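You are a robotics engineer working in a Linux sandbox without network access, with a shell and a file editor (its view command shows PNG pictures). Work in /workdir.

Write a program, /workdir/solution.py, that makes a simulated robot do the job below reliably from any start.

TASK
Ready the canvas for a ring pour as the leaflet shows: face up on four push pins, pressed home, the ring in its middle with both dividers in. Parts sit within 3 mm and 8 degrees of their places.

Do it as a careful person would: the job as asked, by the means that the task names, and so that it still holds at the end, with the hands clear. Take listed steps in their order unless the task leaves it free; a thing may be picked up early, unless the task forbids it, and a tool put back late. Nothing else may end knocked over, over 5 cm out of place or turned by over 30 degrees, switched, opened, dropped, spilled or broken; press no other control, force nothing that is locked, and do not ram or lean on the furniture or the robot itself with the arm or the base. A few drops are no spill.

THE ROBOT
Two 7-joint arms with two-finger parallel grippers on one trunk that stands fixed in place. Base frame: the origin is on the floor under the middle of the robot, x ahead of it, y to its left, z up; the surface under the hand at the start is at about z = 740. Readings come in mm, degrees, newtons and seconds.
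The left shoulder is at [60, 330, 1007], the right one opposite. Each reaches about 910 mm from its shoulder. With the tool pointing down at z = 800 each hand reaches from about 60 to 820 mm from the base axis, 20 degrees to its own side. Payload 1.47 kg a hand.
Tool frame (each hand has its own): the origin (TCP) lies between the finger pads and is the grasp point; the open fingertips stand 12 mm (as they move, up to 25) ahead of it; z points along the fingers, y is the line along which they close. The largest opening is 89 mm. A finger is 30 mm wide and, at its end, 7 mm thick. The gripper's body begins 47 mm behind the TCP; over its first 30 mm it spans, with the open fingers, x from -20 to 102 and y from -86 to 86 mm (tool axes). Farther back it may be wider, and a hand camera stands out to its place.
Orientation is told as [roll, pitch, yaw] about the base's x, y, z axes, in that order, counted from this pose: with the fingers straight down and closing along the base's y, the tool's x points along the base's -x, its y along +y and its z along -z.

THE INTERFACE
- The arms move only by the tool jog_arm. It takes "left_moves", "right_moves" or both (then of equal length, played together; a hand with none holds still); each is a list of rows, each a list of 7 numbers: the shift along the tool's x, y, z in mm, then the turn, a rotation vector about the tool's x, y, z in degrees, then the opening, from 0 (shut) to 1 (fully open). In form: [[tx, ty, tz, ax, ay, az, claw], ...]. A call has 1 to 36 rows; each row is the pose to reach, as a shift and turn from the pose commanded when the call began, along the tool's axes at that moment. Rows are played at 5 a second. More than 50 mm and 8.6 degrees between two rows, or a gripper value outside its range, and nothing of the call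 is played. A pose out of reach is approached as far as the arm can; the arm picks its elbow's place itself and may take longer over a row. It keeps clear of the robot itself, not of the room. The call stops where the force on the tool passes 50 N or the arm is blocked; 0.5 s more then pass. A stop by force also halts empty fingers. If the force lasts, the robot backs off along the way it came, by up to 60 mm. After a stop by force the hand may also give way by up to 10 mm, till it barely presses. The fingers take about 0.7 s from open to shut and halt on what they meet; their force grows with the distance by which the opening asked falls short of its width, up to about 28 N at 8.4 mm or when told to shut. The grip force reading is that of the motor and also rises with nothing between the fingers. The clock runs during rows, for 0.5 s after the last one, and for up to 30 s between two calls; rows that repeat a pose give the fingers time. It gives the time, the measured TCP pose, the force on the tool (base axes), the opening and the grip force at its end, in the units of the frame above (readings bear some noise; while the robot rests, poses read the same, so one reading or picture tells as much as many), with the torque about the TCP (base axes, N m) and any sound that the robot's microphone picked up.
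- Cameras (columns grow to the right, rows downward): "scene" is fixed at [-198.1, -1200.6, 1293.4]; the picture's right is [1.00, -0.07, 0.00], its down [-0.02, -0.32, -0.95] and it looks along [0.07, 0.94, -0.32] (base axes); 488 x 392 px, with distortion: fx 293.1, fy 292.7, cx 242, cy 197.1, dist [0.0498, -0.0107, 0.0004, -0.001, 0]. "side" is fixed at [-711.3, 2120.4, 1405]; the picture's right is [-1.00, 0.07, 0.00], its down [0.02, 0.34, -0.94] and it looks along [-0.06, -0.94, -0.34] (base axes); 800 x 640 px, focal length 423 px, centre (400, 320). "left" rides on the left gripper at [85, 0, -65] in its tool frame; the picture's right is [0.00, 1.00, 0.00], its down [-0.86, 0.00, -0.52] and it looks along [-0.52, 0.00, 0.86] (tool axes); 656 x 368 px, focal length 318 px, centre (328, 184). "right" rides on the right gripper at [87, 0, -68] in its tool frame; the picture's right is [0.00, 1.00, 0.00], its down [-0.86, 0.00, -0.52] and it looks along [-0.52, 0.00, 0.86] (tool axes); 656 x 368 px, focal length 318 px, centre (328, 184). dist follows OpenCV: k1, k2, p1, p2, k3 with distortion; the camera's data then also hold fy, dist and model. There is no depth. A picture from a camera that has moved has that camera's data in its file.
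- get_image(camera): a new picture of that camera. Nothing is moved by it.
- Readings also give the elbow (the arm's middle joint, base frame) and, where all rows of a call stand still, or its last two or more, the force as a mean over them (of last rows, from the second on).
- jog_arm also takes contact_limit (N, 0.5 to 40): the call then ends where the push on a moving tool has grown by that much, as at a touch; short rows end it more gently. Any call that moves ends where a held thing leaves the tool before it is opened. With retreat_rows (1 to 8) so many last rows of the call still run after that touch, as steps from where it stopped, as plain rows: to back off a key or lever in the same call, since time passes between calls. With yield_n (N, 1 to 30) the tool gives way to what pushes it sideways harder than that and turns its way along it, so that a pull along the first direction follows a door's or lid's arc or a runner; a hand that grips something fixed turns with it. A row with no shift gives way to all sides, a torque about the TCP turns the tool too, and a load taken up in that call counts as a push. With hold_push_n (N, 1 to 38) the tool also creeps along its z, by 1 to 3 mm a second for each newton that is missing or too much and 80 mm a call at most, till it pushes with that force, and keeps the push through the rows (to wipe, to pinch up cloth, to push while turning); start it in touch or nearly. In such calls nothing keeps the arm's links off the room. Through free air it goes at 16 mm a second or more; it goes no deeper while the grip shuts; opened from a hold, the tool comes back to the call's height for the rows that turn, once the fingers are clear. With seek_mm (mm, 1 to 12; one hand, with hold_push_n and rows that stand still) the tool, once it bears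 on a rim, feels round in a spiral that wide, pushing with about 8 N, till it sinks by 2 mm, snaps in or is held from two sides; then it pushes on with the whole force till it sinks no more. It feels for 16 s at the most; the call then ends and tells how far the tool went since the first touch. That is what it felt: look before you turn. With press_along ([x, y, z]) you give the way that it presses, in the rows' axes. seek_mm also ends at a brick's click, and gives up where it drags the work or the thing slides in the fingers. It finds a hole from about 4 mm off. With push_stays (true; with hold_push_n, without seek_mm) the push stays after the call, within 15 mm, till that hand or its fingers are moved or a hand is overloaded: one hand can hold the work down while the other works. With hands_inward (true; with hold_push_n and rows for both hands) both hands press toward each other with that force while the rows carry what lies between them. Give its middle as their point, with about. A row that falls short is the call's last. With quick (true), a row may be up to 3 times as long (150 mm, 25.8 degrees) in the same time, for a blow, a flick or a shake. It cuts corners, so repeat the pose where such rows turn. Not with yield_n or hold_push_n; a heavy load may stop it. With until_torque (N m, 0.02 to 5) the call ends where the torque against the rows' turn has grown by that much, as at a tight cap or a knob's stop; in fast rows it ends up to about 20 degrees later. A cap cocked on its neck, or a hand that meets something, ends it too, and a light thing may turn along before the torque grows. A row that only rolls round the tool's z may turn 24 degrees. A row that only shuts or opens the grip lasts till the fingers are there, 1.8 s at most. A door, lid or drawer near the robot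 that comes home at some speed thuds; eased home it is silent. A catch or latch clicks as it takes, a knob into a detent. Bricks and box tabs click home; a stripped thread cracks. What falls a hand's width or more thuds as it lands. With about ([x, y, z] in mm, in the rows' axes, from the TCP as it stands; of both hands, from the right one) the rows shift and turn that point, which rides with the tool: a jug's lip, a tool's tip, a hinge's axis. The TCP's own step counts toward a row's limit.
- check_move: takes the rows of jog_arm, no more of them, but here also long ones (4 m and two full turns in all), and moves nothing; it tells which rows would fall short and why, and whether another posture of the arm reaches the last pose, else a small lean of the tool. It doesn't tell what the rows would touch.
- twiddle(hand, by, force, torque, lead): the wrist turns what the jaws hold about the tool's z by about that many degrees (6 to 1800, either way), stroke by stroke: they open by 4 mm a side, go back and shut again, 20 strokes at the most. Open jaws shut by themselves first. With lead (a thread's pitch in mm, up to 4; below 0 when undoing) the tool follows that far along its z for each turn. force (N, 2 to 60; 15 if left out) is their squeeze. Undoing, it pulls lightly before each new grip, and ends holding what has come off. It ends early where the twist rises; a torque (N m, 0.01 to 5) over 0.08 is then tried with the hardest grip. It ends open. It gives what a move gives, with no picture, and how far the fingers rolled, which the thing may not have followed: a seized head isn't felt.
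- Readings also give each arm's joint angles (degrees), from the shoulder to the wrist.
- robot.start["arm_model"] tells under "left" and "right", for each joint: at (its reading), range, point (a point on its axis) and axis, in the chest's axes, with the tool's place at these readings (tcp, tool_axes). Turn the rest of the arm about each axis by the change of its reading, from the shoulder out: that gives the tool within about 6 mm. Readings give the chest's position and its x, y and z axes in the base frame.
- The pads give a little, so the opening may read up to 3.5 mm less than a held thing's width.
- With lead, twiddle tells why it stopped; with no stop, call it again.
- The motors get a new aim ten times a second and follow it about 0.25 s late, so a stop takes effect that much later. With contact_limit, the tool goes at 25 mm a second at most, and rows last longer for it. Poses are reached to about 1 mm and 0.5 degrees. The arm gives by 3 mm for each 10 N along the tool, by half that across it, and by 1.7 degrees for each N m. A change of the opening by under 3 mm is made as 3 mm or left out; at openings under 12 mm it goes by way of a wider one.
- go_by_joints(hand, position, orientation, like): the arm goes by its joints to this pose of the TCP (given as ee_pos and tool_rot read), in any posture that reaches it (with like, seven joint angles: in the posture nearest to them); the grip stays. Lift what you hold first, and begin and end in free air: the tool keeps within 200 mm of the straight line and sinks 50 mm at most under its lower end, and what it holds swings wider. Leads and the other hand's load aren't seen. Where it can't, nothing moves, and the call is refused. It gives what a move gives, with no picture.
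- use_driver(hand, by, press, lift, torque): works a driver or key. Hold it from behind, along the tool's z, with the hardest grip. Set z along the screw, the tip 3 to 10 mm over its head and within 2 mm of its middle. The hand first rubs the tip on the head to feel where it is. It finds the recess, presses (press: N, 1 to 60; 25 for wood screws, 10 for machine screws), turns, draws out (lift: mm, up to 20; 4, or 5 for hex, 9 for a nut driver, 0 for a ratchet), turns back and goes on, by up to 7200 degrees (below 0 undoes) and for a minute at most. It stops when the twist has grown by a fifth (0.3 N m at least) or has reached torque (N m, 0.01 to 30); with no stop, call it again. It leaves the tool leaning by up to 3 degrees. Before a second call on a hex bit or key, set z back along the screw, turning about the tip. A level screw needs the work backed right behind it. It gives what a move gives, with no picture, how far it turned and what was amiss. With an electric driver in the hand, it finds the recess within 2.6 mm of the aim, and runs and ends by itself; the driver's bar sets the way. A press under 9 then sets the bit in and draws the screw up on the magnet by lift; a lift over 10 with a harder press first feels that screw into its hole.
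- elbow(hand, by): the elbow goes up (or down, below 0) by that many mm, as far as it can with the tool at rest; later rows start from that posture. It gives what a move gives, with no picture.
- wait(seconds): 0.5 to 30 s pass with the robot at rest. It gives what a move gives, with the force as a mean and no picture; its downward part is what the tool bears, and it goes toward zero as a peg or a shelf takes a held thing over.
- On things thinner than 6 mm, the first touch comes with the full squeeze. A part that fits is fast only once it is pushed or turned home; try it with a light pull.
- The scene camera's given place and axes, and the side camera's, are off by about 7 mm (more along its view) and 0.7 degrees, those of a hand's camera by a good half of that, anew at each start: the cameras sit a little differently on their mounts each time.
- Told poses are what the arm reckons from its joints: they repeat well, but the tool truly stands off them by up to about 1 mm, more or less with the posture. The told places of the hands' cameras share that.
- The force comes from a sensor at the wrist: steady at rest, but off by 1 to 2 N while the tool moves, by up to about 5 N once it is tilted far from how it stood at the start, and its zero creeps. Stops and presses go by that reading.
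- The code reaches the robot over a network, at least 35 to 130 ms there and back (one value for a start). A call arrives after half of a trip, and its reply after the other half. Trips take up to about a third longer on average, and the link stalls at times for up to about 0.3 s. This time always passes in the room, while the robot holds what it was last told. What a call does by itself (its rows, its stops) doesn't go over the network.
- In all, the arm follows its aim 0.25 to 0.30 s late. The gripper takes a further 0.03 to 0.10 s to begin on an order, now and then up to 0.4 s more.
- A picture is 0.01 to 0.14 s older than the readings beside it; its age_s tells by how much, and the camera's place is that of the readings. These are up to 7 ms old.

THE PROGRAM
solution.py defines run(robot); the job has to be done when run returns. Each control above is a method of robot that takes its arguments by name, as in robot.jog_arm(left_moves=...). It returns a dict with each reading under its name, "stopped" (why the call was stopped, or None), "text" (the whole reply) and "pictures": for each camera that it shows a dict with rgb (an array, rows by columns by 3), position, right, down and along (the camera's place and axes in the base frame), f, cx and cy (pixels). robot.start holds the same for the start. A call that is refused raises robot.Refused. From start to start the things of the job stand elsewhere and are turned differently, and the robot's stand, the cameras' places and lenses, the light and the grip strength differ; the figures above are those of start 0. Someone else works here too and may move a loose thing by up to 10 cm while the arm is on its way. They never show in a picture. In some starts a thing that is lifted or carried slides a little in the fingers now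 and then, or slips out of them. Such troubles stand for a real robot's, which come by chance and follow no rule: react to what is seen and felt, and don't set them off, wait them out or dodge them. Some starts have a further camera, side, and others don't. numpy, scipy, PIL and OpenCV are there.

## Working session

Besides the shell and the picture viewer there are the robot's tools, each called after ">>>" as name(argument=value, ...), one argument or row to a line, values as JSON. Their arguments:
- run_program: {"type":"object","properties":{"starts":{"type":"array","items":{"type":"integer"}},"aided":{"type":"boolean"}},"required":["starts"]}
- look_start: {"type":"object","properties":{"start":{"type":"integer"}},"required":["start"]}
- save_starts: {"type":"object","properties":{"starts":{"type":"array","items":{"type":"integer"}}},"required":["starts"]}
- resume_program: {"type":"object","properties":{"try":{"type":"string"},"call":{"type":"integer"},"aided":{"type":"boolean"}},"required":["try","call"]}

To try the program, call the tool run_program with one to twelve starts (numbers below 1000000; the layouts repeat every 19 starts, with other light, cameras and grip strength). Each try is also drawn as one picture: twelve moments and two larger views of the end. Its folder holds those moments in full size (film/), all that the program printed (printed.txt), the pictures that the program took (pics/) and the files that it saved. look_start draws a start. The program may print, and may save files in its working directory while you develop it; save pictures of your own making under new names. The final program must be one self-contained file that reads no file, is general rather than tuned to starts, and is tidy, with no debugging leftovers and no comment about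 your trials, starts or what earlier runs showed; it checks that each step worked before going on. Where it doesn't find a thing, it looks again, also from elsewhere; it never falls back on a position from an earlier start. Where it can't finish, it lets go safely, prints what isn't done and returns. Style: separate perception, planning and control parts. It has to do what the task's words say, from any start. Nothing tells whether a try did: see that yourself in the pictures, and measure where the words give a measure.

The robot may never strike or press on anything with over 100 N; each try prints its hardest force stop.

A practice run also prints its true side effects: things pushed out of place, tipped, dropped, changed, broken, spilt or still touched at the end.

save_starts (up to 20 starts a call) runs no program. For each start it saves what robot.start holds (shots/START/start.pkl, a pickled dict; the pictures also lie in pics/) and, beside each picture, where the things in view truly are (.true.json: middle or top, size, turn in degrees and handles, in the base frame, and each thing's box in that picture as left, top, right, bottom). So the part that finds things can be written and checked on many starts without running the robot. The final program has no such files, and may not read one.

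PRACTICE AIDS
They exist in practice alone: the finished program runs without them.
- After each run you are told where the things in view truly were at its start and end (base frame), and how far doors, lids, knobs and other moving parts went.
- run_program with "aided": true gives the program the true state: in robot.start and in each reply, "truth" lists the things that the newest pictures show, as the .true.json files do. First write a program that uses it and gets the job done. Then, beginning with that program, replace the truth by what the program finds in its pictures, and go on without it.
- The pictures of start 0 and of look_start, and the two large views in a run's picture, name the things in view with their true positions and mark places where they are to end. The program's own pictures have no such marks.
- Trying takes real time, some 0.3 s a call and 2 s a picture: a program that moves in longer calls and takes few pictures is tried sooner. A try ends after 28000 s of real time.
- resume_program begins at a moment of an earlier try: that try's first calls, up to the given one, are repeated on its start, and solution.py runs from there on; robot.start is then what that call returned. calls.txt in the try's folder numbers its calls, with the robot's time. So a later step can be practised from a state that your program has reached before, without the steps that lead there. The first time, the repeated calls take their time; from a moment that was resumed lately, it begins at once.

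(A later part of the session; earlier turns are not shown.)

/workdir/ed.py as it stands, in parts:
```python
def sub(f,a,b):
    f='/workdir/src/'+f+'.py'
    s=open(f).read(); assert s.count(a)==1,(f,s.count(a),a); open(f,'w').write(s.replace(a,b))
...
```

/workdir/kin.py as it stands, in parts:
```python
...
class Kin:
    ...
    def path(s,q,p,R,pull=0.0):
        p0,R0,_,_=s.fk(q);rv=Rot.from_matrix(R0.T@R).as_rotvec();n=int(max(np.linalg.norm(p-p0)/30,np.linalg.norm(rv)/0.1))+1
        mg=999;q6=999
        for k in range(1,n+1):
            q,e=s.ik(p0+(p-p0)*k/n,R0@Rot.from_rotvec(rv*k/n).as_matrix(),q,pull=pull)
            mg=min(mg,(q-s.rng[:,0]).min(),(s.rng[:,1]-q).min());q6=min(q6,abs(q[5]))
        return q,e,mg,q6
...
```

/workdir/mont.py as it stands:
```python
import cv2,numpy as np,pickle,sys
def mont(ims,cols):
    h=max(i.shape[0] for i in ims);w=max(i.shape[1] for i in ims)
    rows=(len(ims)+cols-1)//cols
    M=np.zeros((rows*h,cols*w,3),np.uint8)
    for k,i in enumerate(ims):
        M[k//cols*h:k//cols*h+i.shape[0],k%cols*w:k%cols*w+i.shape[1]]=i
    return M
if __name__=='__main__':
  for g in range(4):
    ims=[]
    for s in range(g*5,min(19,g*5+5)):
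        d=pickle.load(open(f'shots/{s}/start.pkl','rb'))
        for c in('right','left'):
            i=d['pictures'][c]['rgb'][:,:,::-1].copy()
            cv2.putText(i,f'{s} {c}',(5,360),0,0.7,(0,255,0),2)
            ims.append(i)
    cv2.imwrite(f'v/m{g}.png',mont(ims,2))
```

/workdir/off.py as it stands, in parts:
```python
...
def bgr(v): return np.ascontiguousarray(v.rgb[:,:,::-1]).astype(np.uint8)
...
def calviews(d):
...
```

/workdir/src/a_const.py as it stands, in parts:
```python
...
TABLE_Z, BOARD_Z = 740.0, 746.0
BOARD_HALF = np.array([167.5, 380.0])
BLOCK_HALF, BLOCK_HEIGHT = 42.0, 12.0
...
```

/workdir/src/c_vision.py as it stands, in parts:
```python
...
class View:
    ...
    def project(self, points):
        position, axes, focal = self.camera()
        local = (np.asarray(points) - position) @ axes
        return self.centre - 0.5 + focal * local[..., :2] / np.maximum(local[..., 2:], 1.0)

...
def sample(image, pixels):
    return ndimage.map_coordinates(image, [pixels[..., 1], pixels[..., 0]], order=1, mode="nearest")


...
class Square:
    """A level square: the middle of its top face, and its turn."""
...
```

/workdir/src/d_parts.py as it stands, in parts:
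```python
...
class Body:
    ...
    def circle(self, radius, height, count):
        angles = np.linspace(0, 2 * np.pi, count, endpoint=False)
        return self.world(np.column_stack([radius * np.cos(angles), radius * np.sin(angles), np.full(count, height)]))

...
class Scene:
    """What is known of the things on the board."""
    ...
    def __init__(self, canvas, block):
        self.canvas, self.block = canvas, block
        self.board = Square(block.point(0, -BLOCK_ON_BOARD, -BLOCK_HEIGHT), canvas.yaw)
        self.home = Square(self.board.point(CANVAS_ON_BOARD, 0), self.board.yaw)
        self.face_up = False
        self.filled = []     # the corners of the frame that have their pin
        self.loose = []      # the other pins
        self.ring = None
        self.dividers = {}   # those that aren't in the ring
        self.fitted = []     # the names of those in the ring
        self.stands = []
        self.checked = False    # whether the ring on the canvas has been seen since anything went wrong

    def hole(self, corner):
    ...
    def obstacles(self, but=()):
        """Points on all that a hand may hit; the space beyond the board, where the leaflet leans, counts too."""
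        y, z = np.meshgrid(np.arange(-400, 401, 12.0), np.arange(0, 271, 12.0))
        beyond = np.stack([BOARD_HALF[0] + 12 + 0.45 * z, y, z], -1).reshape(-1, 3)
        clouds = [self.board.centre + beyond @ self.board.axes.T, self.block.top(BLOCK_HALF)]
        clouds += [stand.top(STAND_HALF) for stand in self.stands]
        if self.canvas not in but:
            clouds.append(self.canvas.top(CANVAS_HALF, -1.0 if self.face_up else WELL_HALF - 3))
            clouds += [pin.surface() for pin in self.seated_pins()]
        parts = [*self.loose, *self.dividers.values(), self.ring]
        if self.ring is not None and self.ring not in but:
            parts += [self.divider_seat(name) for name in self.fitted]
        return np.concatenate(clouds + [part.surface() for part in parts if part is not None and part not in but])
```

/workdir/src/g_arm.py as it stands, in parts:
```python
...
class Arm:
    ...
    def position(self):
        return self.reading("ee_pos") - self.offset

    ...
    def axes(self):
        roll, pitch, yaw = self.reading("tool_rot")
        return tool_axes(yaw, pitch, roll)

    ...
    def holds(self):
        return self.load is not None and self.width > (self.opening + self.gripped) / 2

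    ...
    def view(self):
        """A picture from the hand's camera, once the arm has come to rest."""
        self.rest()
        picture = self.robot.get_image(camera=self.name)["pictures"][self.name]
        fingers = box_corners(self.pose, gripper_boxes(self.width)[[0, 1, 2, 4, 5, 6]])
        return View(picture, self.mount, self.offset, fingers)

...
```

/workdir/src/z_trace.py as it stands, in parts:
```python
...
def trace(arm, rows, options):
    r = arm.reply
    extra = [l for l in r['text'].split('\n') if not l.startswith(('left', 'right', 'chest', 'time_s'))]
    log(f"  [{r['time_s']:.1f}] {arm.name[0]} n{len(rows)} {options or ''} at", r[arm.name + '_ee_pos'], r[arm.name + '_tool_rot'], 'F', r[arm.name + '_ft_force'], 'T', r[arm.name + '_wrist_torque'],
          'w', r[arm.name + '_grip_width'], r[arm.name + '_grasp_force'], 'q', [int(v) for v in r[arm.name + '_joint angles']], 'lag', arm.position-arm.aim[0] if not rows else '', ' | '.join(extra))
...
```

>>> resume_program(
  try="049_start116",
  call=135,
  aided=true,
)

```text
start 116: the program crashed; ended at 216 s after 1 calls; force stops 0; side effects: none; picture: runs/050_start116/film.png
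truly, at the start (base frame, mm): primed canvas middle [472.0, 40.0, 755.0], turned -90.0 degrees; pouring ring middle [364.0, -225.0, 769.0], turned 98.0 degrees; pink divider middle [513.0, -150.0, 776.0], turned 0.0 degrees; teal divider middle [513.0, -220.0, 776.0], turned 0.0 degrees; push pin middle [535.0, 197.0, 755.0], turned 20.0 degrees; push pin middle [433.0, 385.0, 755.0], turned 95.0 degrees; push pin middle [294.0, 116.0, 755.0], turned 167.0 degrees; push pin middle [340.0, 59.0, 755.0], turned -112.0 degrees; canvas work board middle [450.0, 40.0, 751.0], turned -90.0 degrees; leaflet middle [757.0, 36.0, 873.0], turned -81.0 degrees
truly, at the end (base frame, mm): primed canvas middle [471.0, 40.0, 755.0], turned -89.0 degrees; pouring ring middle [364.0, -225.0, 769.0], turned 98.0 degrees; pink divider middle [513.0, -150.0, 776.0], turned 0.0 degrees; teal divider middle [513.0, -220.0, 776.0], turned 0.0 degrees; push pin middle [535.0, 197.0, 755.0], turned 20.0 degrees; push pin middle [556.0, 127.0, 770.0], turned 96.0 degrees; push pin middle [294.0, 116.0, 755.0], turned 167.0 degrees; push pin middle [340.0, 59.0, 755.0], turned -112.0 degrees; canvas work board middle [450.0, 40.0, 751.0], turned -90.0 degrees; teal mailer left inner wall middle [435.0, -631.0, 741.0], turned to 0.0 degrees (shut 90.0, open 0.0); teal mailer left wall top middle [435.0, -665.0, 741.0], turned to 0.0 degrees (shut 90.0, open 0.0); teal mailer left outer wall middle [435.0, -700.0, 741.0], turned to -0.0 degrees (shut 90.0, open 0.0)
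truly, parts that move: teal mailer left inner wall turns from 90 (shut) to 0 (open) degrees: 0 at the start, 0 to 0 on the way, 0 at the end; teal mailer left wall top turns from 90 (shut) to 0 (open) degrees: 0 at the start, 0 to 0 on the way, 0 at the end; teal mailer left outer wall turns from 90 (shut) to 0 (open) degrees: -0 at the start, -0 to -0 on the way, -0 at the end
215.6 [300.0, 132.3, 880.5] [0.3, 15.1, 60.4] 88.9 [-0.6, 0.6, 0.3] 
Traceback (most recent call last):
  File "solution.py", line 6, in run
    print(r['time_s'],[(t['centre'],t.get('tilt')) for t in r.get('truth',[]) if 'push' in t['name']])
          ~^^^^^^^^^^
KeyError: 'time_s'
```

>>> resume_program(
  try="049_start116",
  call=136,
  aided=true,
)

```text
start 116: the program crashed; ended at 218 s after 1 calls; force stops 0; side effects: none; picture: runs/051_start116/film.png
truly, at the start (base frame, mm): primed canvas middle [472.0, 40.0, 755.0], turned -90.0 degrees; pouring ring middle [364.0, -225.0, 769.0], turned 98.0 degrees; pink divider middle [513.0, -150.0, 776.0], turned 0.0 degrees; teal divider middle [513.0, -220.0, 776.0], turned 0.0 degrees; push pin middle [535.0, 197.0, 755.0], turned 20.0 degrees; push pin middle [433.0, 385.0, 755.0], turned 95.0 degrees; push pin middle [294.0, 116.0, 755.0], turned 167.0 degrees; push pin middle [340.0, 59.0, 755.0], turned -112.0 degrees; canvas work board middle [450.0, 40.0, 751.0], turned -90.0 degrees; leaflet middle [757.0, 36.0, 873.0], turned -81.0 degrees
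truly, at the end (base frame, mm): primed canvas middle [471.0, 40.0, 755.0], turned -89.0 degrees; pouring ring middle [364.0, -225.0, 769.0], turned 98.0 degrees; pink divider middle [513.0, -150.0, 776.0], turned 0.0 degrees; teal divider middle [513.0, -220.0, 776.0], turned 0.0 degrees; push pin middle [535.0, 197.0, 755.0], turned 20.0 degrees; push pin middle [556.0, 127.0, 770.0], turned 96.0 degrees; push pin middle [294.0, 116.0, 755.0], turned 167.0 degrees; push pin middle [340.0, 59.0, 755.0], turned -112.0 degrees; canvas work board middle [450.0, 40.0, 751.0], turned -90.0 degrees; teal mailer left inner wall middle [435.0, -631.0, 741.0], turned to 0.0 degrees (shut 90.0, open 0.0); teal mailer left wall top middle [435.0, -665.0, 741.0], turned to 0.0 degrees (shut 90.0, open 0.0); teal mailer left outer wall middle [435.0, -700.0, 741.0], turned to -0.0 degrees (shut 90.0, open 0.0)
truly, parts that move: teal mailer left inner wall turns from 90 (shut) to 0 (open) degrees: 0 at the start, 0 to 0 on the way, 0 at the end; teal mailer left wall top turns from 90 (shut) to 0 (open) degrees: 0 at the start, 0 to 0 on the way, 0 at the end; teal mailer left outer wall turns from 90 (shut) to 0 (open) degrees: -0 at the start, -0 to -0 on the way, -0 at the end
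218.0 [296.2, 101.3, 880.4] [0.0, -0.2, 99.2] 45.4 [-0.4, 0.4, 0.0] 
Traceback (most recent call last):
  File "solution.py", line 6, in run
    print(r['time_s'],[(t['centre'],t.get('tilt')) for t in r.get('truth',[]) if 'push' in t['name']])
          ~^^^^^^^^^^
KeyError: 'time_s'
```

>>> resume_program(
  try="049_start116",
  call=137,
  aided=true,
)

```text
start 116: the program crashed; ended at 219 s after 1 calls; force stops 0; side effects: pour pin2 on the floor; picture: runs/052_start116/film.png
truly, at the start (base frame, mm): primed canvas middle [472.0, 40.0, 755.0], turned -90.0 degrees; pouring ring middle [364.0, -225.0, 769.0], turned 98.0 degrees; pink divider middle [513.0, -150.0, 776.0], turned 0.0 degrees; teal divider middle [513.0, -220.0, 776.0], turned 0.0 degrees; push pin middle [535.0, 197.0, 755.0], turned 20.0 degrees; push pin middle [433.0, 385.0, 755.0], turned 95.0 degrees; push pin middle [294.0, 116.0, 755.0], turned 167.0 degrees; push pin middle [340.0, 59.0, 755.0], turned -112.0 degrees; canvas work board middle [450.0, 40.0, 751.0], turned -90.0 degrees; leaflet middle [757.0, 36.0, 873.0], turned -81.0 degrees
truly, at the end (base frame, mm): primed canvas middle [471.0, 40.0, 755.0], turned -89.0 degrees; pouring ring middle [364.0, -225.0, 769.0], turned 98.0 degrees; pink divider middle [513.0, -150.0, 776.0], turned 0.0 degrees; teal divider middle [513.0, -220.0, 776.0], turned 0.0 degrees; push pin middle [535.0, 197.0, 755.0], turned 20.0 degrees; push pin middle [556.0, 127.0, 770.0], turned 96.0 degrees; push pin middle [277.0, 210.0, 751.0], turned 141.0 degrees; push pin middle [340.0, 59.0, 755.0], turned -112.0 degrees; canvas work board middle [450.0, 40.0, 751.0], turned -90.0 degrees; teal mailer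 left inner wall middle [435.0, -631.0, 741.0], turned to 0.0 degrees (shut 90.0, open 0.0); teal mailer left wall top middle [435.0, -665.0, 741.0], turned to 0.0 degrees (shut 90.0, open 0.0); teal mailer left outer wall middle [435.0, -700.0, 741.0], turned to -0.0 degrees (shut 90.0, open 0.0)
truly, parts that move: teal mailer left inner wall turns from 90 (shut) to 0 (open) degrees: 0 at the start, 0 to 0 on the way, 0 at the end; teal mailer left wall top turns from 90 (shut) to 0 (open) degrees: 0 at the start, 0 to 0 on the way, 0 at the end; teal mailer left outer wall turns from 90 (shut) to 0 (open) degrees: -0 at the start, -0 to -0 on the way, -0 at the end
219.2 [295.5, 101.4, 814.0] [0.1, -0.3, 99.2] 45.4 [-0.6, 0.6, 0.2] 
Traceback (most recent call last):
  File "solution.py", line 6, in run
    print(r['time_s'],[(t['centre'],t.get('tilt')) for t in r.get('truth',[]) if 'push' in t['name']])
          ~^^^^^^^^^^
KeyError: 'time_s'
```

```bash
cd /workdir && cp final_v4.py solution.py
```

```text
(no output)
```

```bash
cd /workdir && grep -n "def spot_pins" -B2 -A 32 src/d_parts.py src/c_vision.py | cut -d- -f3- | head -60; grep -n "def spot_ring" -A 40 src/d_parts.py src/c_vision.py | cut -d- -f3-; grep -n "def divider_patch" -A 22 src/d_parts.py src/c_vision.py | cut -d- -f3-; for f in runs/*/trace.txt; do grep -H -E "MISS.*(has been moved|no longer)" $f | cut -c1-130; done | head -50
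```

```text
src/d_parts.py:309:def spot_pins(view, scene):
    """The middles of the pins in a view that aren't in the frame, roughly."""
    red, spots = Pin.colour(view), []
    count, labels = cv2.connectedComponents((red > 0.6).astype(np.uint8))
    pinkness = ndimage.mean(view.blue - 0.2 * view.red, labels, np.arange(count))
    red[pinkness[labels] > 0] = 0
    for part in [*scene.seated_pins(), *scene.dividers.values()]:
        red[cv2.dilate(view.cover(part.hulls(), red.shape), np.ones((5, 5))) > 0] = 0
    for _ in range(12):
        depth = cv2.distanceTransform((red > 0.6).astype(np.uint8), cv2.DIST_L2, 3)
        if depth.max() < 2.5:
            break
        pixel = np.array(np.unravel_index(np.argmax(depth), depth.shape)[::-1], float)
        floor = scene.floor(view.on_level(pixel, BOARD_Z + PIN_RADIUS))
        middle = view.on_level(pixel, floor + PIN_RADIUS)
        score, pin = max((Pin.lying(middle, yaw, floor).match(view, 12, red) for yaw in range(0, 360, 30)),
                         key=lambda match: match[0])
        red[cv2.dilate(view.cover(pin.hulls(), red.shape), np.ones((3, 3))) > 0] = 0
        cv2.circle(red, tuple(int(v) for v in pixel), 2, 0, -1)
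        if score > 0.55 and scene.board.within(middle, BOARD_HALF + 120):
            spots.append(view.on_level(view.project(pin.middle), floor + PIN_RADIUS))
    return spots


def measure_loose_pin(views, middle, floor):
    """The pose of the pin that the first view shows at about that place: lying, standing or leaning."""
    matches = sorted((Pin.lying(middle, yaw, floor).match(views[0], 6) for yaw in range(0, 360, 15)),
                     key=lambda match: -match[0])
    best = matches[0][1]
    other_way = next(pin for _, pin in matches if pin.axis @ best.axis < -0.7)
    guesses = [Pin.lying(views[0].on_level(views[0].project(pin.middle), floor + PIN_RADIUS), bearing(pin.axis), floor)
               .fit(views[:1], (5, 3), Pin.ON_FLOOR) for pin in (best, other_way)]
    guesses += [Pin(at_height(middle, floor - PIN_HEAD), np.eye(3)), Pin.seated(at_height(middle, floor + 3))]
src/d_parts.py:350:def spot_ring(view, surface, half):
    """The ring on a level surface of that half size, roughly, and as if it stood. Gives (score, ring)."""
    step, dark = 2.0, Ring.darkness(view).astype(np.float32)
    dark[cv2.dilate(view.cover(view.fingers, dark.shape), np.ones((15, 15))) > 0] = 0
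    plans = [view.plan(dark, surface.centre + rise * EZ, np.max(half) + 40, step) for rise in (RING_HEIGHT, 23, 3)]
    footprint, places = np.min([plan for plan, _ in plans], axis=0), plans[0][1][20:-20, 20:-20]
    radius = step * np.hypot(*np.mgrid[-20:21, -20:21])
    wall, halo = (radius > 20) & (radius < RING_RADIUS - 1), (radius > RING_RADIUS + 3) & (radius < 40)
    score = cv2.matchTemplate(footprint, np.float32(wall / wall.sum() - halo / halo.sum()), cv2.TM_CCORR)
    score[np.any(np.abs(surface.local(places)[..., :2]) > half, axis=-1)] = 0
    i, j = np.unravel_index(np.argmax(score), score.shape)
    ring = Ring.standing(places[i, j], surface.centre[2]).fit([view], (4, 2), firm=(2, *Ring.UPRIGHT, 5))
    log("spot ring", score[i, j], ring.support, ring.centre)
    return float(score[i, j]), ring


def toppled_ring(views, middle):
    """The pose of a ring that lies or leans round about that middle."""
    guesses = [Ring.lying(middle, yaw, rise) for rise in (0, 30, 60) for yaw in range(0, 360 if rise else 180, 20)]
    guesses.sort(key=lambda ring: -sum(ring.match(view, 15)[0] for view in views))
    ring = max((guess.triangulate(views, 15, firm=(5,)) for guess in guesses[:5]), key=lambda fit: fit.support)
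    log("toppled", ring.middle, ring.axes[:, 2], ring.support)
    axis = ring.axes[:, 2] * np.sign(ring.axes[2, 2] + 1e-9)
    return ring.placed(ring.middle + RING_HEIGHT / 2 * axis, frame(axis, EZ))


def divider_patch(view, name, board):
    """The pixels that show a divider on or beside the board."""
    colour = Divider(name, board.centre, board.axes).colour(view)
    count, labels, stats, middles = cv2.connectedComponentsWithStats((colour > 0.6).astype(np.uint8))
    places = view.on_level(middles, BOARD_Z + 30)
    areas = stats[:, cv2.CC_STAT_AREA] * (ndimage.mean(view.blue - 0.2 * view.red, labels, np.arange(count)) > 0)
    areas[0] = 0
    areas *= np.all(np.abs(board.local(places)[:, :2]) < BOARD_HALF + [8, 50], axis=1) & (areas > 25)
    return ((areas > 0) & (gap(places, places[np.argmax(areas)]) < 60))[labels]


def patch_place(view, patch, z):
    return view.on_level(np.argwhere(patch).mean(0)[::-1], z)


src/d_parts.py:376:def divider_patch(view, name, board):
    """The pixels that show a divider on or beside the board."""
    colour = Divider(name, board.centre, board.axes).colour(view)
    count, labels, stats, middles = cv2.connectedComponentsWithStats((colour > 0.6).astype(np.uint8))
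    places = view.on_level(middles, BOARD_Z + 30)
    areas = stats[:, cv2.CC_STAT_AREA] * (ndimage.mean(view.blue - 0.2 * view.red, labels, np.arange(count)) > 0)
    areas[0] = 0
    areas *= np.all(np.abs(board.local(places)[:, :2]) < BOARD_HALF + [8, 50], axis=1) & (areas > 25)
    return ((areas > 0) & (gap(places, places[np.argmax(areas)]) < 60))[labels]


def patch_place(view, patch, z):
    return view.on_level(np.argwhere(patch).mean(0)[::-1], z)


def standing_divider(view, name, board, patch):
    """The divider that the patch would show if it stood in its stand, roughly."""
    bare, top = DIVIDER_HEIGHT - STAND_HEIGHT, BOARD_Z + DIVIDER_HEIGHT
    plate = Divider(name, at_height(patch_place(view, patch, top - bare / 2), top), frame(-EZ, board.axes[:, 0]), bare)
    plate.centre = view.on_level(view.project(plate.match(view, 15)[1].centre), top)
    return plate.fit([view], (4, 2), firm=(2, 3, 4))


runs/013_start1/trace.txt:MISS a pin has been moved
runs/013_start3/trace.txt:MISS the ring is no longer where it was seen
runs/013_start3/trace.txt:MISS the ring is no longer where it was seen
runs/013_start3/trace.txt:MISS the ring is no longer where it was seen
runs/013_start3/trace.txt:MISS the ring is no longer where it was seen
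runs/013_start3/trace.txt:MISS the ring is no longer where it was seen
runs/013_start4/trace.txt:MISS a pin has been moved
runs/013_start4/trace.txt:MISS a pin is no longer where it was seen
runs/013_start4/trace.txt:MISS a pin is no longer where it was seen
runs/013_start4/trace.txt:MISS a pin is no longer where it was seen
runs/013_start5/trace.txt:MISS a pin has been moved
runs/014_start10/trace.txt:MISS a pin has been moved
runs/014_start17/trace.txt:MISS a pin has been moved
runs/014_start7/trace.txt:MISS a pin has been moved
runs/015_start8/trace.txt:MISS the pink divider has been moved
runs/015_start8/trace.txt:MISS the pink divider has been moved
runs/015_start8/trace.txt:MISS the pink divider has been moved
runs/015_start8/trace.txt:MISS the pink divider has been moved
runs/015_start8/trace.txt:MISS the pink divider has been moved
runs/015_start8/trace.txt:MISS the pink divider has been moved
runs/015_start8/trace.txt:MISS the pink divider has been moved
runs/015_start8/trace.txt:MISS the pink divider has been moved
runs/015_start8/trace.txt:MISS the pink divider has been moved
runs/015_start8/trace.txt:MISS the pink divider has been moved
runs/015_start8/trace.txt:MISS the pink divider has been moved
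runs/015_start8/trace.txt:MISS the pink divider has been moved
runs/017_start19/trace.txt:MISS a pin has been moved
runs/017_start20/trace.txt:MISS a pin has been moved
runs/017_start22/trace.txt:MISS a pin has been moved
runs/017_start23/trace.txt:MISS the ring has been moved
runs/017_start25/trace.txt:MISS a pin has been moved
runs/022_start27/trace.txt:MISS a pin has been moved
runs/022_start32/trace.txt:MISS a pin has been moved
runs/022_start36/trace.txt:MISS the canvas has been moved
runs/022_start37/trace.txt:MISS a pin has been moved
runs/023_start40/trace.txt:MISS a pin has been moved
runs/023_start42/trace.txt:MISS a pin has been moved
runs/023_start49/trace.txt:MISS a pin has been moved
runs/023_start50/trace.txt:MISS the canvas is no longer where it was seen
runs/031_start44/trace.txt:MISS the canvas has been moved
runs/031_start44/trace.txt:MISS the canvas has been moved
runs/031_start44/trace.txt:MISS the canvas has been moved
runs/031_start44/trace.txt:MISS the canvas has been moved
runs/031_start44/trace.txt:MISS the canvas has been moved
runs/031_start44/trace.txt:MISS the canvas has been moved
runs/031_start44/trace.txt:MISS the canvas has been moved
runs/031_start44/trace.txt:MISS the canvas has been moved
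runs/031_start44/trace.txt:MISS the canvas has been moved
runs/034_start56/trace.txt:MISS a pin has been moved
runs/034_start57/trace.txt:MISS a pin has been moved
```

```bash
cd /workdir && sed -n 1,175p src/c_vision.py
```

```text
# ======================================================================================
# Perception: cameras
# ======================================================================================

class Mount:
    """How a hand camera truly sits, as a correction to what the robot tells of it."""

    SPREAD = np.array([4.0, 4.0, 6.0, 0.6, 0.6, 0.6, 0.01])

    def __init__(self):
        self.error = np.zeros(7)    # shift, turn (degrees), relative focal length
        self.gains = np.ones(3, np.float32)    # white balance


class View:
    """A picture, with its camera's place and the corners of the gripper's parts that stand before it."""

    def __init__(self, picture, mount, offset=0.0, fingers=()):
        rgb = np.asarray(picture["rgb"])
        self.focal, self.centre = float(picture["f"]), np.array([picture["cx"], picture["cy"]], float)
        if picture.get("dist") is not None:
            lens, ideal = (np.array([[self.focal, 0, self.centre[0]], [0, fy, self.centre[1]], [0, 0, 1]])
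                           for fy in (picture.get("fy", self.focal), self.focal))
            rgb = cv2.undistort(rgb, lens, np.asarray(picture["dist"], float), None, ideal)
        self.rgb = rgb.astype(np.float32)
        self.told_position = np.array(picture["position"], float) - offset
        self.told_axes = Rotation.from_matrix(
            np.column_stack([picture["right"], picture["down"], picture["along"]])).as_matrix()
        self.grey = self.rgb.mean(axis=2)
        balanced = cv2.GaussianBlur(self.rgb, (0, 0), 0.7) * mount.gains
        shades = np.log(np.minimum(balanced, 255 * mount.gains.min()) + 8)    # what is overexposed stays white
        self.red, self.blue = shades[..., 0] - shades[..., 1], shades[..., 2] - shades[..., 1]    # each against green
        self.mount, self.fingers = mount, fingers

    def camera(self):
        error = self.mount.error
        axes = self.told_axes @ Rotation.from_rotvec(error[3:6], degrees=True).as_matrix()
        return self.told_position + self.told_axes @ error[:3], axes, self.focal * (1 + error[6])

    @property
    def position(self):
        return self.camera()[0]

    def project(self, points):
        position, axes, focal = self.camera()
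        local = (np.asarray(points) - position) @ axes
        return self.centre - 0.5 + focal * local[..., :2] / np.maximum(local[..., 2:], 1.0)

    def scale(self, point):
        """Pixels to a mm at that place."""
        return self.focal / np.linalg.norm(point - self.position)

    def rays(self, pixels):
        _, axes, focal = self.camera()
        flat = (np.asarray(pixels, float) - self.centre + 0.5) / focal
        rays = np.concatenate([flat, np.ones_like(flat[..., :1])], -1) @ axes.T
        return rays / np.linalg.norm(rays, axis=-1, keepdims=True)

    def on_level(self, pixels, z):
        rays, position = self.rays(pixels), self.position
        return position + rays * (z - position[2]) / np.minimum(rays[..., 2:], -1e-3)

    def holds(self, pixels, border=3):
        height, width = self.rgb.shape[:2]
        return ((pixels[..., 0] > border) & (pixels[..., 0] < width - 1 - border)
                & (pixels[..., 1] > border) & (pixels[..., 1] < height - 1 - border))

    def plan(self, image, centre, reach, step, fill=0.0):
        """The image as a square map of the level through centre: rows along x, columns along y."""
        ticks = np.arange(-reach, reach + step / 2, step)
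        grid = np.stack(np.meshgrid(ticks, ticks, [0.0], indexing="ij"), -1)[:, :, 0] + centre
        pixels = self.project(grid).astype(np.float32)
        return cv2.remap(image, pixels[..., 0], pixels[..., 1], cv2.INTER_LINEAR, borderValue=fill), grid

    def colours(self, pixels):
        return np.stack([sample(self.rgb[..., c], pixels) for c in range(3)], -1)

    def cover(self, hulls, shape, origin=(0, 0)):
        """The pixels that convex solids cover."""
        mask = np.zeros(shape, np.uint8)
        for hull in hulls:
            corners = np.round(np.clip(self.project(hull) - origin, -3000, 3000) * 8).astype(np.int32)
            cv2.fillConvexPoly(mask, cv2.convexHull(corners), 1, shift=3)
        return mask

    def on_finger(self, pixels):
        """Whether pixels are as dark as the grippers' fingers."""
        return sample(self.grey, pixels) < 0.33 * np.median(self.grey)


def sample(image, pixels):
    return ndimage.map_coordinates(image, [pixels[..., 1], pixels[..., 0]], order=1, mode="nearest")


def find_edges(view, image, points, tangents, outwards, reach, least):
    """Where the image rises most steeply, going outwards across a model's edge.

    Gives the pixels, the edge's normals in the picture, and which of the points have such a rise.
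    """
    pixels = view.project(points)
    along = view.project(points + 0.1 * tangents) - pixels
    along /= np.linalg.norm(along, axis=1, keepdims=True) + 1e-9
    normals = along[:, ::-1] * [1, -1]
    normals *= np.sign(np.sum(normals * (view.project(points + 0.1 * outwards) - pixels), 1))[:, None]
    steps = np.arange(-reach - 3, reach + 3.01, 0.25)
    spots = (pixels[:, None, None] + normals[:, None, None] * steps[:, None, None]
             + along[:, None, None] * np.arange(-1.5, 1.6, 1.0)[:, None])
    slope = 4 * ndimage.gaussian_filter1d(sample(image, spots).mean(2), 3.0, axis=1, order=1, mode="nearest")
    peak = 12 + np.argmax(slope[:, 12:-12], axis=1)
    before, top, after = (slope[np.arange(len(peak)), peak + k] for k in (-1, 0, 1))
    offset = steps[peak] + 0.125 * np.clip((after - before) / np.maximum(2 * top - before - after, 1e-9), -1, 1)
    found = pixels + normals * offset[:, None]
    return found, normals, (top > least) & (top >= before) & (top >= after) & view.holds(found)


def colour_step(view, found, normals):
    """Moves edge pixels to where the colour is half way between that of the two sides."""
    steps = np.arange(-2.5, 2.51, 0.25)
    colours = view.colours(found[:, None] + normals[:, None] * steps[:, None])
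    change = colours[:, -1] - colours[:, 0]
    share = np.sum((colours - colours[:, :1]) * change[:, None], -1) / (np.sum(change ** 2, -1)[:, None] + 1e-6)
    return found + normals * (2.625 - 0.25 * np.clip(share, 0, 1).sum(1))[:, None]


def edge_misfit(view, points, found, normals):
    return np.sum((view.project(points) - found) * normals, axis=1)


# ======================================================================================
# Perception: the canvas
# ======================================================================================

class Square:
    """A level square: the middle of its top face, and its turn."""

    def __init__(self, centre, yaw):
        self.centre, self.yaw = np.array(centre, float), float(yaw)

    @property
    def axes(self):
        return turn(EZ, self.yaw)

    def moved(self, by):
        return Square(self.centre + by[:3], self.yaw + by[3])

    def turned_like(self, other):
        """The same square, with its turn counted from the side that is nearest to the other's."""
        return Square(self.centre, other.yaw + wrap(self.yaw - other.yaw, 90))

    def point(self, x, y, z=0.0):
        return self.centre + self.axes @ [x, y, z]

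    def local(self, points):
        return (np.asarray(points) - self.centre) @ self.axes

    def within(self, point, half):
        return bool(np.all(np.abs(self.local(point)[:2]) < half))

    def top(self, half, inner=-1.0):
        """Points all over a top face of that half size, leaving out a hole of the half size inner."""
        ticks = [np.linspace(-h, h, int(h / 2) + 2) for h in np.broadcast_to(half, 2)]
        grid = np.stack(np.meshgrid(*ticks, [0.0]), -1).reshape(-1, 3)
        return self.centre + grid[np.abs(grid).max(1) > inner] @ self.axes.T

    def outline(self, half, count=18):
        """Points round a square of that half side, with their tangents and outward directions."""
        spots = np.linspace(-half + 8, half - 8, count)
        outwards = np.repeat([heading(self.yaw + 90 * k) for k in range(4)], count, axis=0)
        tangents = np.cross(EZ, outwards)
        return self.centre + half * outwards + np.tile(spots, 4)[:, None] * tangents, tangents, outwards


def match_square(view, image, z, zones, step=3.0):
    """The best match of a square pattern on a level. zones: (from, to, value) by distance from its middle."""
    middle = view.on_level(view.centre, z)
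```

```bash
cd /workdir && python - <<'E'
import re,glob,numpy as np
for f in sorted(glob.glob('runs/*/trace.txt')):
    L=open(f).read().split('\n'); prev=None; pend=False; board=None
    for l in L:
        if l.startswith('block') and board is None:
            v=re.findall(r'\[([^\]]*)\]',l)
            if v: b=np.array(v[0].split(),float); board=b[:2]-[0,230]
        if l.startswith('spots'):
            cur=[np.array([float(x) for x in m.replace(',',' ').split()])[:2] for m in re.findall(r'array\(\[([^\]]*)\]',l)]
            if pend and prev is not None and board is not None:
                gone=[p for p in prev if all(np.linalg.norm(p-c)>12 for c in cur)]; new=[c for c in cur if all(np.linalg.norm(p-c)>12 for p in prev)]
                if gone: print(f[5:18],np.round(gone[0]-board),'->',np.round(new[0]-board) if new else None, np.round(np.linalg.norm(new[0]-gone[0])) if new else '')
            prev=cur; pend=False
        if 'MISS a pin has been moved' in l or 'MISS a pin is no longer' in l: pend=True
E
```

```text
013_start1/tr [-140.  140.] -> [-96.  76.] 77.0
013_start4/tr [-114.  257.] -> [-38. 297.] 87.0
013_start5/tr [ 16. 332.] -> [-41. 335.] 57.0
014_start10/t [ 92. 236.] -> [ 95. 158.] 79.0
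014_start17/t [-150.  191.] -> [-83. 147.] 80.0
014_start7/tr [-132.  159.] -> [-49. 115.] 94.0
017_start19/t [-13. 360.] -> [ -4. 302.] 59.0
017_start20/t [-139.  139.] -> [-107.  195.] 64.0
017_start22/t [-89. 333.] -> [-155.  247.] 108.0
022_start27/t [-129.   93.] -> [-93.  34.] 68.0
022_start32/t [-83. 323.] -> [-143.  344.] 63.0
022_start37/t [-128.  124.] -> [-84. 183.] 74.0
023_start40/t [ 83. 163.] -> [ 84. 246.] 83.0
023_start42/t [ 49. 320.] -> [ 80. 228.] 97.0
023_start49/t [-128.  132.] -> [-158.   65.] 74.0
034_start56/t [ 77. 309.] -> [ 79. 250.] 59.0
034_start57/t [-75. 227.] -> [-102.  325.] 102.0
040_start66/t [-97. 195.] -> [-38. 165.] 66.0
040_start68/t [ 54. 232.] -> [152. 218.] 99.0
040_start70/t [-84. 323.] -> [-124.  262.] 73.0
040_start75/t [ 79. 308.] -> [ 35. 335.] 52.0
040_start76/t [ 85. 225.] -> [135. 268.] 66.0
040_start77/t [-71. 319.] -> None 
040_start80/t [ 48. 320.] -> [ 59. 266.] 55.0
043_start100/ [ 11. 160.] -> [ 91. 122.] 88.0
043_start99/t [-116.   28.] -> [-88. 124.] 100.0
```

```bash
cd /workdir && rm -rf src_bak8 && cp -r src src_bak8 && cat ed.py off.py && sed -n 175,282p src/c_vision.py; grep -n "77" <(ls runs | grep 040); grep -nE "spots|MISS|^pin" runs/040_start77/trace.txt | head -20 | cut -c1-200
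```

```text
def sub(f,a,b):
    f='/workdir/src/'+f+'.py'
    s=open(f).read(); assert s.count(a)==1,(f,s.count(a),a); open(f,'w').write(s.replace(a,b))
def between(f,a,b,new):
    """replace from the start of a up to (not including) b"""
    f='/workdir/src/'+f+'.py'
    s=open(f).read(); assert s.count(a)==1,(f,s.count(a),a); i=s.index(a); j=s.index(b,i+1) if b else len(s)
    open(f,'w').write(s[:i]+new+s[j:])
import json,glob,os,sys,time
for f in ['a_head','a_const','b_geom','c_vision','d_parts','d_ring','e_kin','f_plan']:
    if os.path.exists(f'/workdir/src/{f}.py'): exec(compile(open(f'/workdir/src/{f}.py').read(),f,'exec'))
from mont import mont
def log(*a): pass
np.set_printoptions(suppress=True,linewidth=200,precision=2)
def loadpic(f):
    c=json.load(open(f.replace('.png','.json')));c['rgb']=cv2.imread(f)[:,:,::-1].copy();return c
def runviews(d,mounts=None):
    mounts=mounts or {'left':Mount(),'right':Mount()}
    out=[]
    for f in sorted(glob.glob(d+'/pics/*.png')):
        n=f.split('_')[-1][:-4]
        if n in mounts and not f.split('/')[-1].startswith('000'):
            v=View(loadpic(f),mounts[n]);v.name=f.split('/')[-1];out.append(v)
    return out,mounts
def bgr(v): return np.ascontiguousarray(v.rgb[:,:,::-1]).astype(np.uint8)
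def calib(V,k0=2,n=5):
    sq=max((spot_frame(v) for v in V[:2]),key=lambda m:m[0])[1];out={}
    for nm,vs in (('left',V[k0:k0+n]),('right',V[k0+n:k0+2*n])):
        out[nm],sh=fit_square(vs,sq,frame_edges,(9,4,3),[vs[0].mount],(1,1,1,1));vs[0].mount.gains=white_balance(vs,out[nm])
    for v in V:
        sh=np.log(cv2.GaussianBlur(v.rgb,(0,0),0.7)*v.mount.gains+8);v.red=sh[...,0]-sh[...,1];v.blue=sh[...,2]-sh[...,1]
        v.told_position[2]-=out['left' if 'left' in v.name else 'right'].centre[2]-764
    return out
def drawpin(v,pin,sc=5,size=45):
    c=np.round(v.project(pin.middle)).astype(int)-size
    im=cv2.warpAffine(bgr(v),np.float32([[sc,0,-sc*c[0]],[0,sc,-sc*c[1]]]),(int(2*size*sc),)*2,flags=cv2.INTER_CUBIC)
    im=(255*(im/255.)**.7).astype(np.uint8)
    pts,f,n,g=pin.edges(v,2)
    for p in v.project(pin.outline(v.position)[0]): cv2.circle(im,tuple(np.round((p-c)*sc).astype(int)),1,(0,255,0),-1)
    for p in f[g]: cv2.circle(im,tuple(np.round((p-c)*sc).astype(int)),1,(255,255,0),-1)
    if isinstance(pin,Pin): cv2.circle(im,tuple(np.round((v.project(pin.along(PIN_TIP))-c)*sc).astype(int)),3,(0,255,255),1)
    return im
def truths(s):
    T={}
    for f in glob.glob(f'shots/{s}/pics/*.true.json'):
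        for t in json.load(open(f))['things']:T[t['name']]=t
    return T
import pickle
def calviews(d):
    c=pickle.load(open(d+'/cal.pkl','rb'));M={};O={}
    for n,(off,err,g) in zip(('left','right'),c[:2]):
        M[n]=Mount();M[n].error=err;M[n].gains=g;O[n]=off
    V={}
    for f in sorted(glob.glob(d+'/pics/*.png')):
        k,n=f.split('/')[-1][:-4].split('_')
        if n in M and int(k): V[int(k)]=View(loadpic(f),M[n],O[n])
    return V,Square(c[2],c[3])
    middle = view.on_level(view.centre, z)
    plan, grid = view.plan(image, middle, 450, step, fill=float(np.median(image)))
    size = int(max(zone[1] for zone in zones) * 1.42 / step)
    ticks = np.arange(-size, size + 1) * step
    x, y = np.meshgrid(ticks, ticks, indexing="ij")
    best = (-1.0, None)
    for yaw in range(-45, 45, 3):
        c, s, _ = heading(yaw)
        distance = np.maximum(abs(x * c + y * s), abs(y * c - x * s))
        pattern, mask = np.zeros(x.shape, np.float32), np.zeros(x.shape, np.float32)
        for near, far, value in zones:
            zone = (distance >= near) & (distance < far)
            pattern[zone], mask[zone] = value, 1
        pattern = (pattern - pattern[mask > 0].mean()) * mask
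        total, squares = (cv2.matchTemplate(p, mask, cv2.TM_CCORR) for p in (plan, plan * plan))
        spread = np.maximum(squares - total * total / mask.sum(), 0) + mask.sum() * 0.03 ** 2
        score = cv2.matchTemplate(plan, pattern, cv2.TM_CCORR) / np.sqrt(spread * np.sum(pattern ** 2))
        i, j = np.unravel_index(np.argmax(score), score.shape)
        if score[i, j] > best[0]:
            best = (float(score[i, j]), Square(grid[i + size, j + size], yaw))
    return best


def spot_frame(view):
    """The face-down canvas, roughly: a wooden square between white cloth. Gives (score, square)."""
    return match_square(view, view.red - view.blue, BOARD_Z + CANVAS_HEIGHT,
                        [(0, WELL_HALF - 12, 0.0), (WELL_HALF + 2, WOOD_HALF - 2, 1.0), (WOOD_HALF + 2, 108, -0.1)])


def spot_face(view):
    """The face-up canvas, roughly: a plain white square on the blue board. Gives (score, square)."""
    shade = np.log(np.maximum(view.grey, np.percentile(view.grey, 40)) + 8)
    return match_square(view, shade, BOARD_Z + PIN_LENGTH + CANVAS_HEIGHT,
                        [(55, CANVAS_HALF - 3, 1.0), (CANVAS_HALF + 4, CANVAS_HALF + 18, 0.0)])


def spot_block(view):
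    """The wooden block on the blue board, roughly. Gives (score, square)."""
    return match_square(view, view.blue, BOARD_Z + BLOCK_HEIGHT,
                        [(0, BLOCK_HALF - 2, 0.0), (BLOCK_HALF + 6, BLOCK_HALF + 26, 1.0)])


def frame_edges(view, square, reach):
    """Where the wood of the frame meets the cloth that is folded over it."""
    points, tangents, outwards = square.outline(WOOD_HALF)
    found, normals, good = find_edges(view, np.log(view.rgb[..., 2] + 8), points, tangents, outwards, reach, 0.05)
    warmth, grey = view.red - view.blue, view.grey
    inner, outer = (view.project(points + d * outwards) - view.project(points) + found for d in (-4.0, 4.0))
    good &= (sample(warmth, inner) - sample(warmth, outer) > 0.15) & (sample(grey, inner) > 0.4 * sample(grey, outer))
    return square.local(points), found, normals, good


def edges_on_board(view, square, reach, half, height):
    """The outline of a box against the board: its far top edges and its near bottom edges."""
    points, tangents, outwards = square.outline(half)
    points[np.sum((view.position - points) * outwards, 1) > 0, 2] -= height
    blueness = view.blue - view.red
    found, normals, good = find_edges(view, blueness, points, tangents, outwards, reach, 0.025)
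    found = colour_step(view, found, normals)
    good &= (sample(blueness, found + 4 * normals) > 0.1) & ~view.on_finger(found - 3 * normals)
    return square.local(points), found, normals, good


def block_edges(view, square, reach):
    return edges_on_board(view, square, reach, BLOCK_HALF, BLOCK_HEIGHT)


def face_edges(view, square, reach):
    return edges_on_board(view, square, reach, CANVAS_HALF, CANVAS_HEIGHT)


def fit_square(views, square, edges_of, reaches=(7, 3), mounts=(), loose=(1, 1, 0, 1)):
    """Fits a square, and the given mounts with it, to its edges in the views. loose: which of x, y, z, yaw.

    Gives the square and the share that was seen where it should be, of the worse pair of opposite sides.
    """
    for reach in reaches:
        edges = [edges_of(view, square, reach) for view in views]
        begin = square

        def misfit(x):
            for k, mount in enumerate(mounts):
                mount.error = x[4 + 7 * k:11 + 7 * k].copy()
            trial = begin.moved(x[:4] * loose)
            parts = [edge_misfit(view, trial.centre + points @ trial.axes.T, found, normals)[good]
                     for view, (points, found, normals, good) in zip(views, edges)]
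            parts += [mount.error / Mount.SPREAD for mount in mounts]
            return np.concatenate(parts + [0.02 * x[:4]])

        guess = np.concatenate([np.zeros(4)] + [mount.error for mount in mounts])
        scale = np.concatenate([np.ones(4)] + [Mount.SPREAD for _ in mounts])
        x = least_squares(misfit, guess, loss="soft_l1", f_scale=0.7, x_scale=scale).x
        seen = np.concatenate([edge[3] for edge in edges])
        seen[seen] = np.abs(misfit(x)[:seen.sum()]) < 1.2
        square = begin.moved(x[:4] * loose)
    return square, seen.reshape(2 * len(views), 2, -1).mean(axis=(0, 2)).min()


def white_balance(views, square):
    """The gains that make the cloth inside the frame white."""
    points = np.concatenate([square.outline(half)[0] for half in (20, 35, 50)]) - [0, 0, 16]
    colours = np.concatenate([view.colours(view.project(points)) for view in views])
    white = np.median(colours / colours.mean(axis=1, keepdims=True), axis=0)
    return (1 / white).astype(np.float32)


9:040_start77
47:pink [514.43 -99.58 805.99] 0.4937244132253826
55:spots [array([278.42, 150.09, 749.45]), array([473.57, -37.85, 755.45]), array([381.31, 408.78, 755.45]), array([314.13, 228.51, 755.45])]
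61:pin [287.63 156.85 755.38] [0.79 0.49 0.37] 0.77
86:pin [473.55  79.68 758.04] [ 0.02 -1.    0.07] 0.88
158:spots [array([474.82, -38.42, 755.45]), array([381.29, 408.43, 755.45]), array([313.75, 228.34, 755.45])]
164:pin [381.09 418.72 756.68] [-0.15  0.98  0.1 ] 0.88
172:MISS a pin has been moved
190:spots [array([474.91, -38.53, 755.45]), array([313.61, 228.25, 755.45])]
196:pin [323.69 229.01 755.36] [ 0.99 -0.06  0.1 ] 0.85
267:spots [array([473.93, -37.84, 755.45])]
272:pin [468.01 -43.61 755.47] [-0.68 -0.73  0.09] 0.91
297:pin [473.49  78.1  758.46] [ 0.14 -0.99  0.07] 0.89
367:spots [array([333.07, 492.77, 749.45])]
373:pin [325.5  498.5  750.55] [-0.89  0.44  0.11] 0.91
```

```bash
cd /workdir && python - <<'E'
from ed import *
sub('a_const',"BLOCK_HALF, BLOCK_HEIGHT","""BEYOND_BOARD = np.arange(-400.0, 401.0, 12.0)    # places along the board's far edge, behind which the leaflet leans
BLOCK_HALF, BLOCK_HEIGHT""")
sub('c_vision','''def frame_edges(view''','''def free_depths(view, board):
    """How far beyond the board's far edge the table is seen to be free of the leaflet, at each place along it."""
    x, y = np.meshgrid(BOARD_HALF[0] + np.arange(18.0, 100.0, 2.0), BEYOND_BOARD)
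    pixels = view.project(board.centre + np.stack([x, y, np.full_like(x, TABLE_Z - BOARD_Z)], -1) @ board.axes.T)
    paper = (view.red - view.blue < 0.2) & (view.grey > 0.6 * np.median(view.grey))
    paper = cv2.morphologyEx(paper.astype(np.float32), cv2.MORPH_OPEN, np.ones((3, 3)))
    free = view.holds(pixels) & (sample(paper, pixels) < 0.5)
    return ndimage.minimum_filter1d(12.0 + 2.0 * np.cumprod(free, axis=1).sum(1), 7)


def frame_edges(view''')
sub('d_parts','''        self.stands = []
''','''        self.stands = []
        self.depths = np.full(len(BEYOND_BOARD), 12.0)    # how far the table is known to be free beyond the board
''')
sub('d_parts','''        y, z = np.meshgrid(np.arange(-400, 401, 12.0), np.arange(0, 271, 12.0))
        beyond = np.stack([BOARD_HALF[0] + 12 + 0.45 * z, y, z], -1).reshape(-1, 3)
''','''        y, z = np.meshgrid(BEYOND_BOARD, np.arange(0, 271, 12.0))
        beyond = np.stack([BOARD_HALF[0] + self.depths + 0.45 * z, y, z], -1).reshape(-1, 3)
''')
E
cat > t65.py <<'E'
from off import *
import re
ims=[]
for d in sorted(glob.glob('runs/04[03]_*'))+sorted(glob.glob('runs/034_*')):
    if not os.path.exists(d+'/cal.pkl'): continue
    V,can=calviews(d)
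    L=[l for l in open(d+'/trace.txt') if l.startswith('block')]
    if not L: continue
    b=np.array(re.findall(r'\[([^\]]*)\]',L[0])[0].split(),float)
    sc=Scene(can,Square(b,0))
    ov=[v for k,v in V.items() if v.position[2]>1150 and 60<k<100]
    for v in ov[:1]+ov[-1:]:
        dp=free_depths(v,sc.board)
        im=bgr(v).copy()
        for p in v.project(sc.board.centre+np.column_stack([BOARD_HALF[0]+dp,BEYOND_BOARD,0*dp-6])@sc.board.axes.T): cv2.circle(im,tuple(np.round(p).astype(int)),2,(0,0,255),-1)
        ims.append(im[:110])
print(len(ims))
ims=ims[:48]
cv2.imwrite('v/depths.png',np.vstack([np.hstack(ims[i:i+3]) for i in range(0,len(ims)-2,3)]))
E
python t65.py
```

```text
72
```

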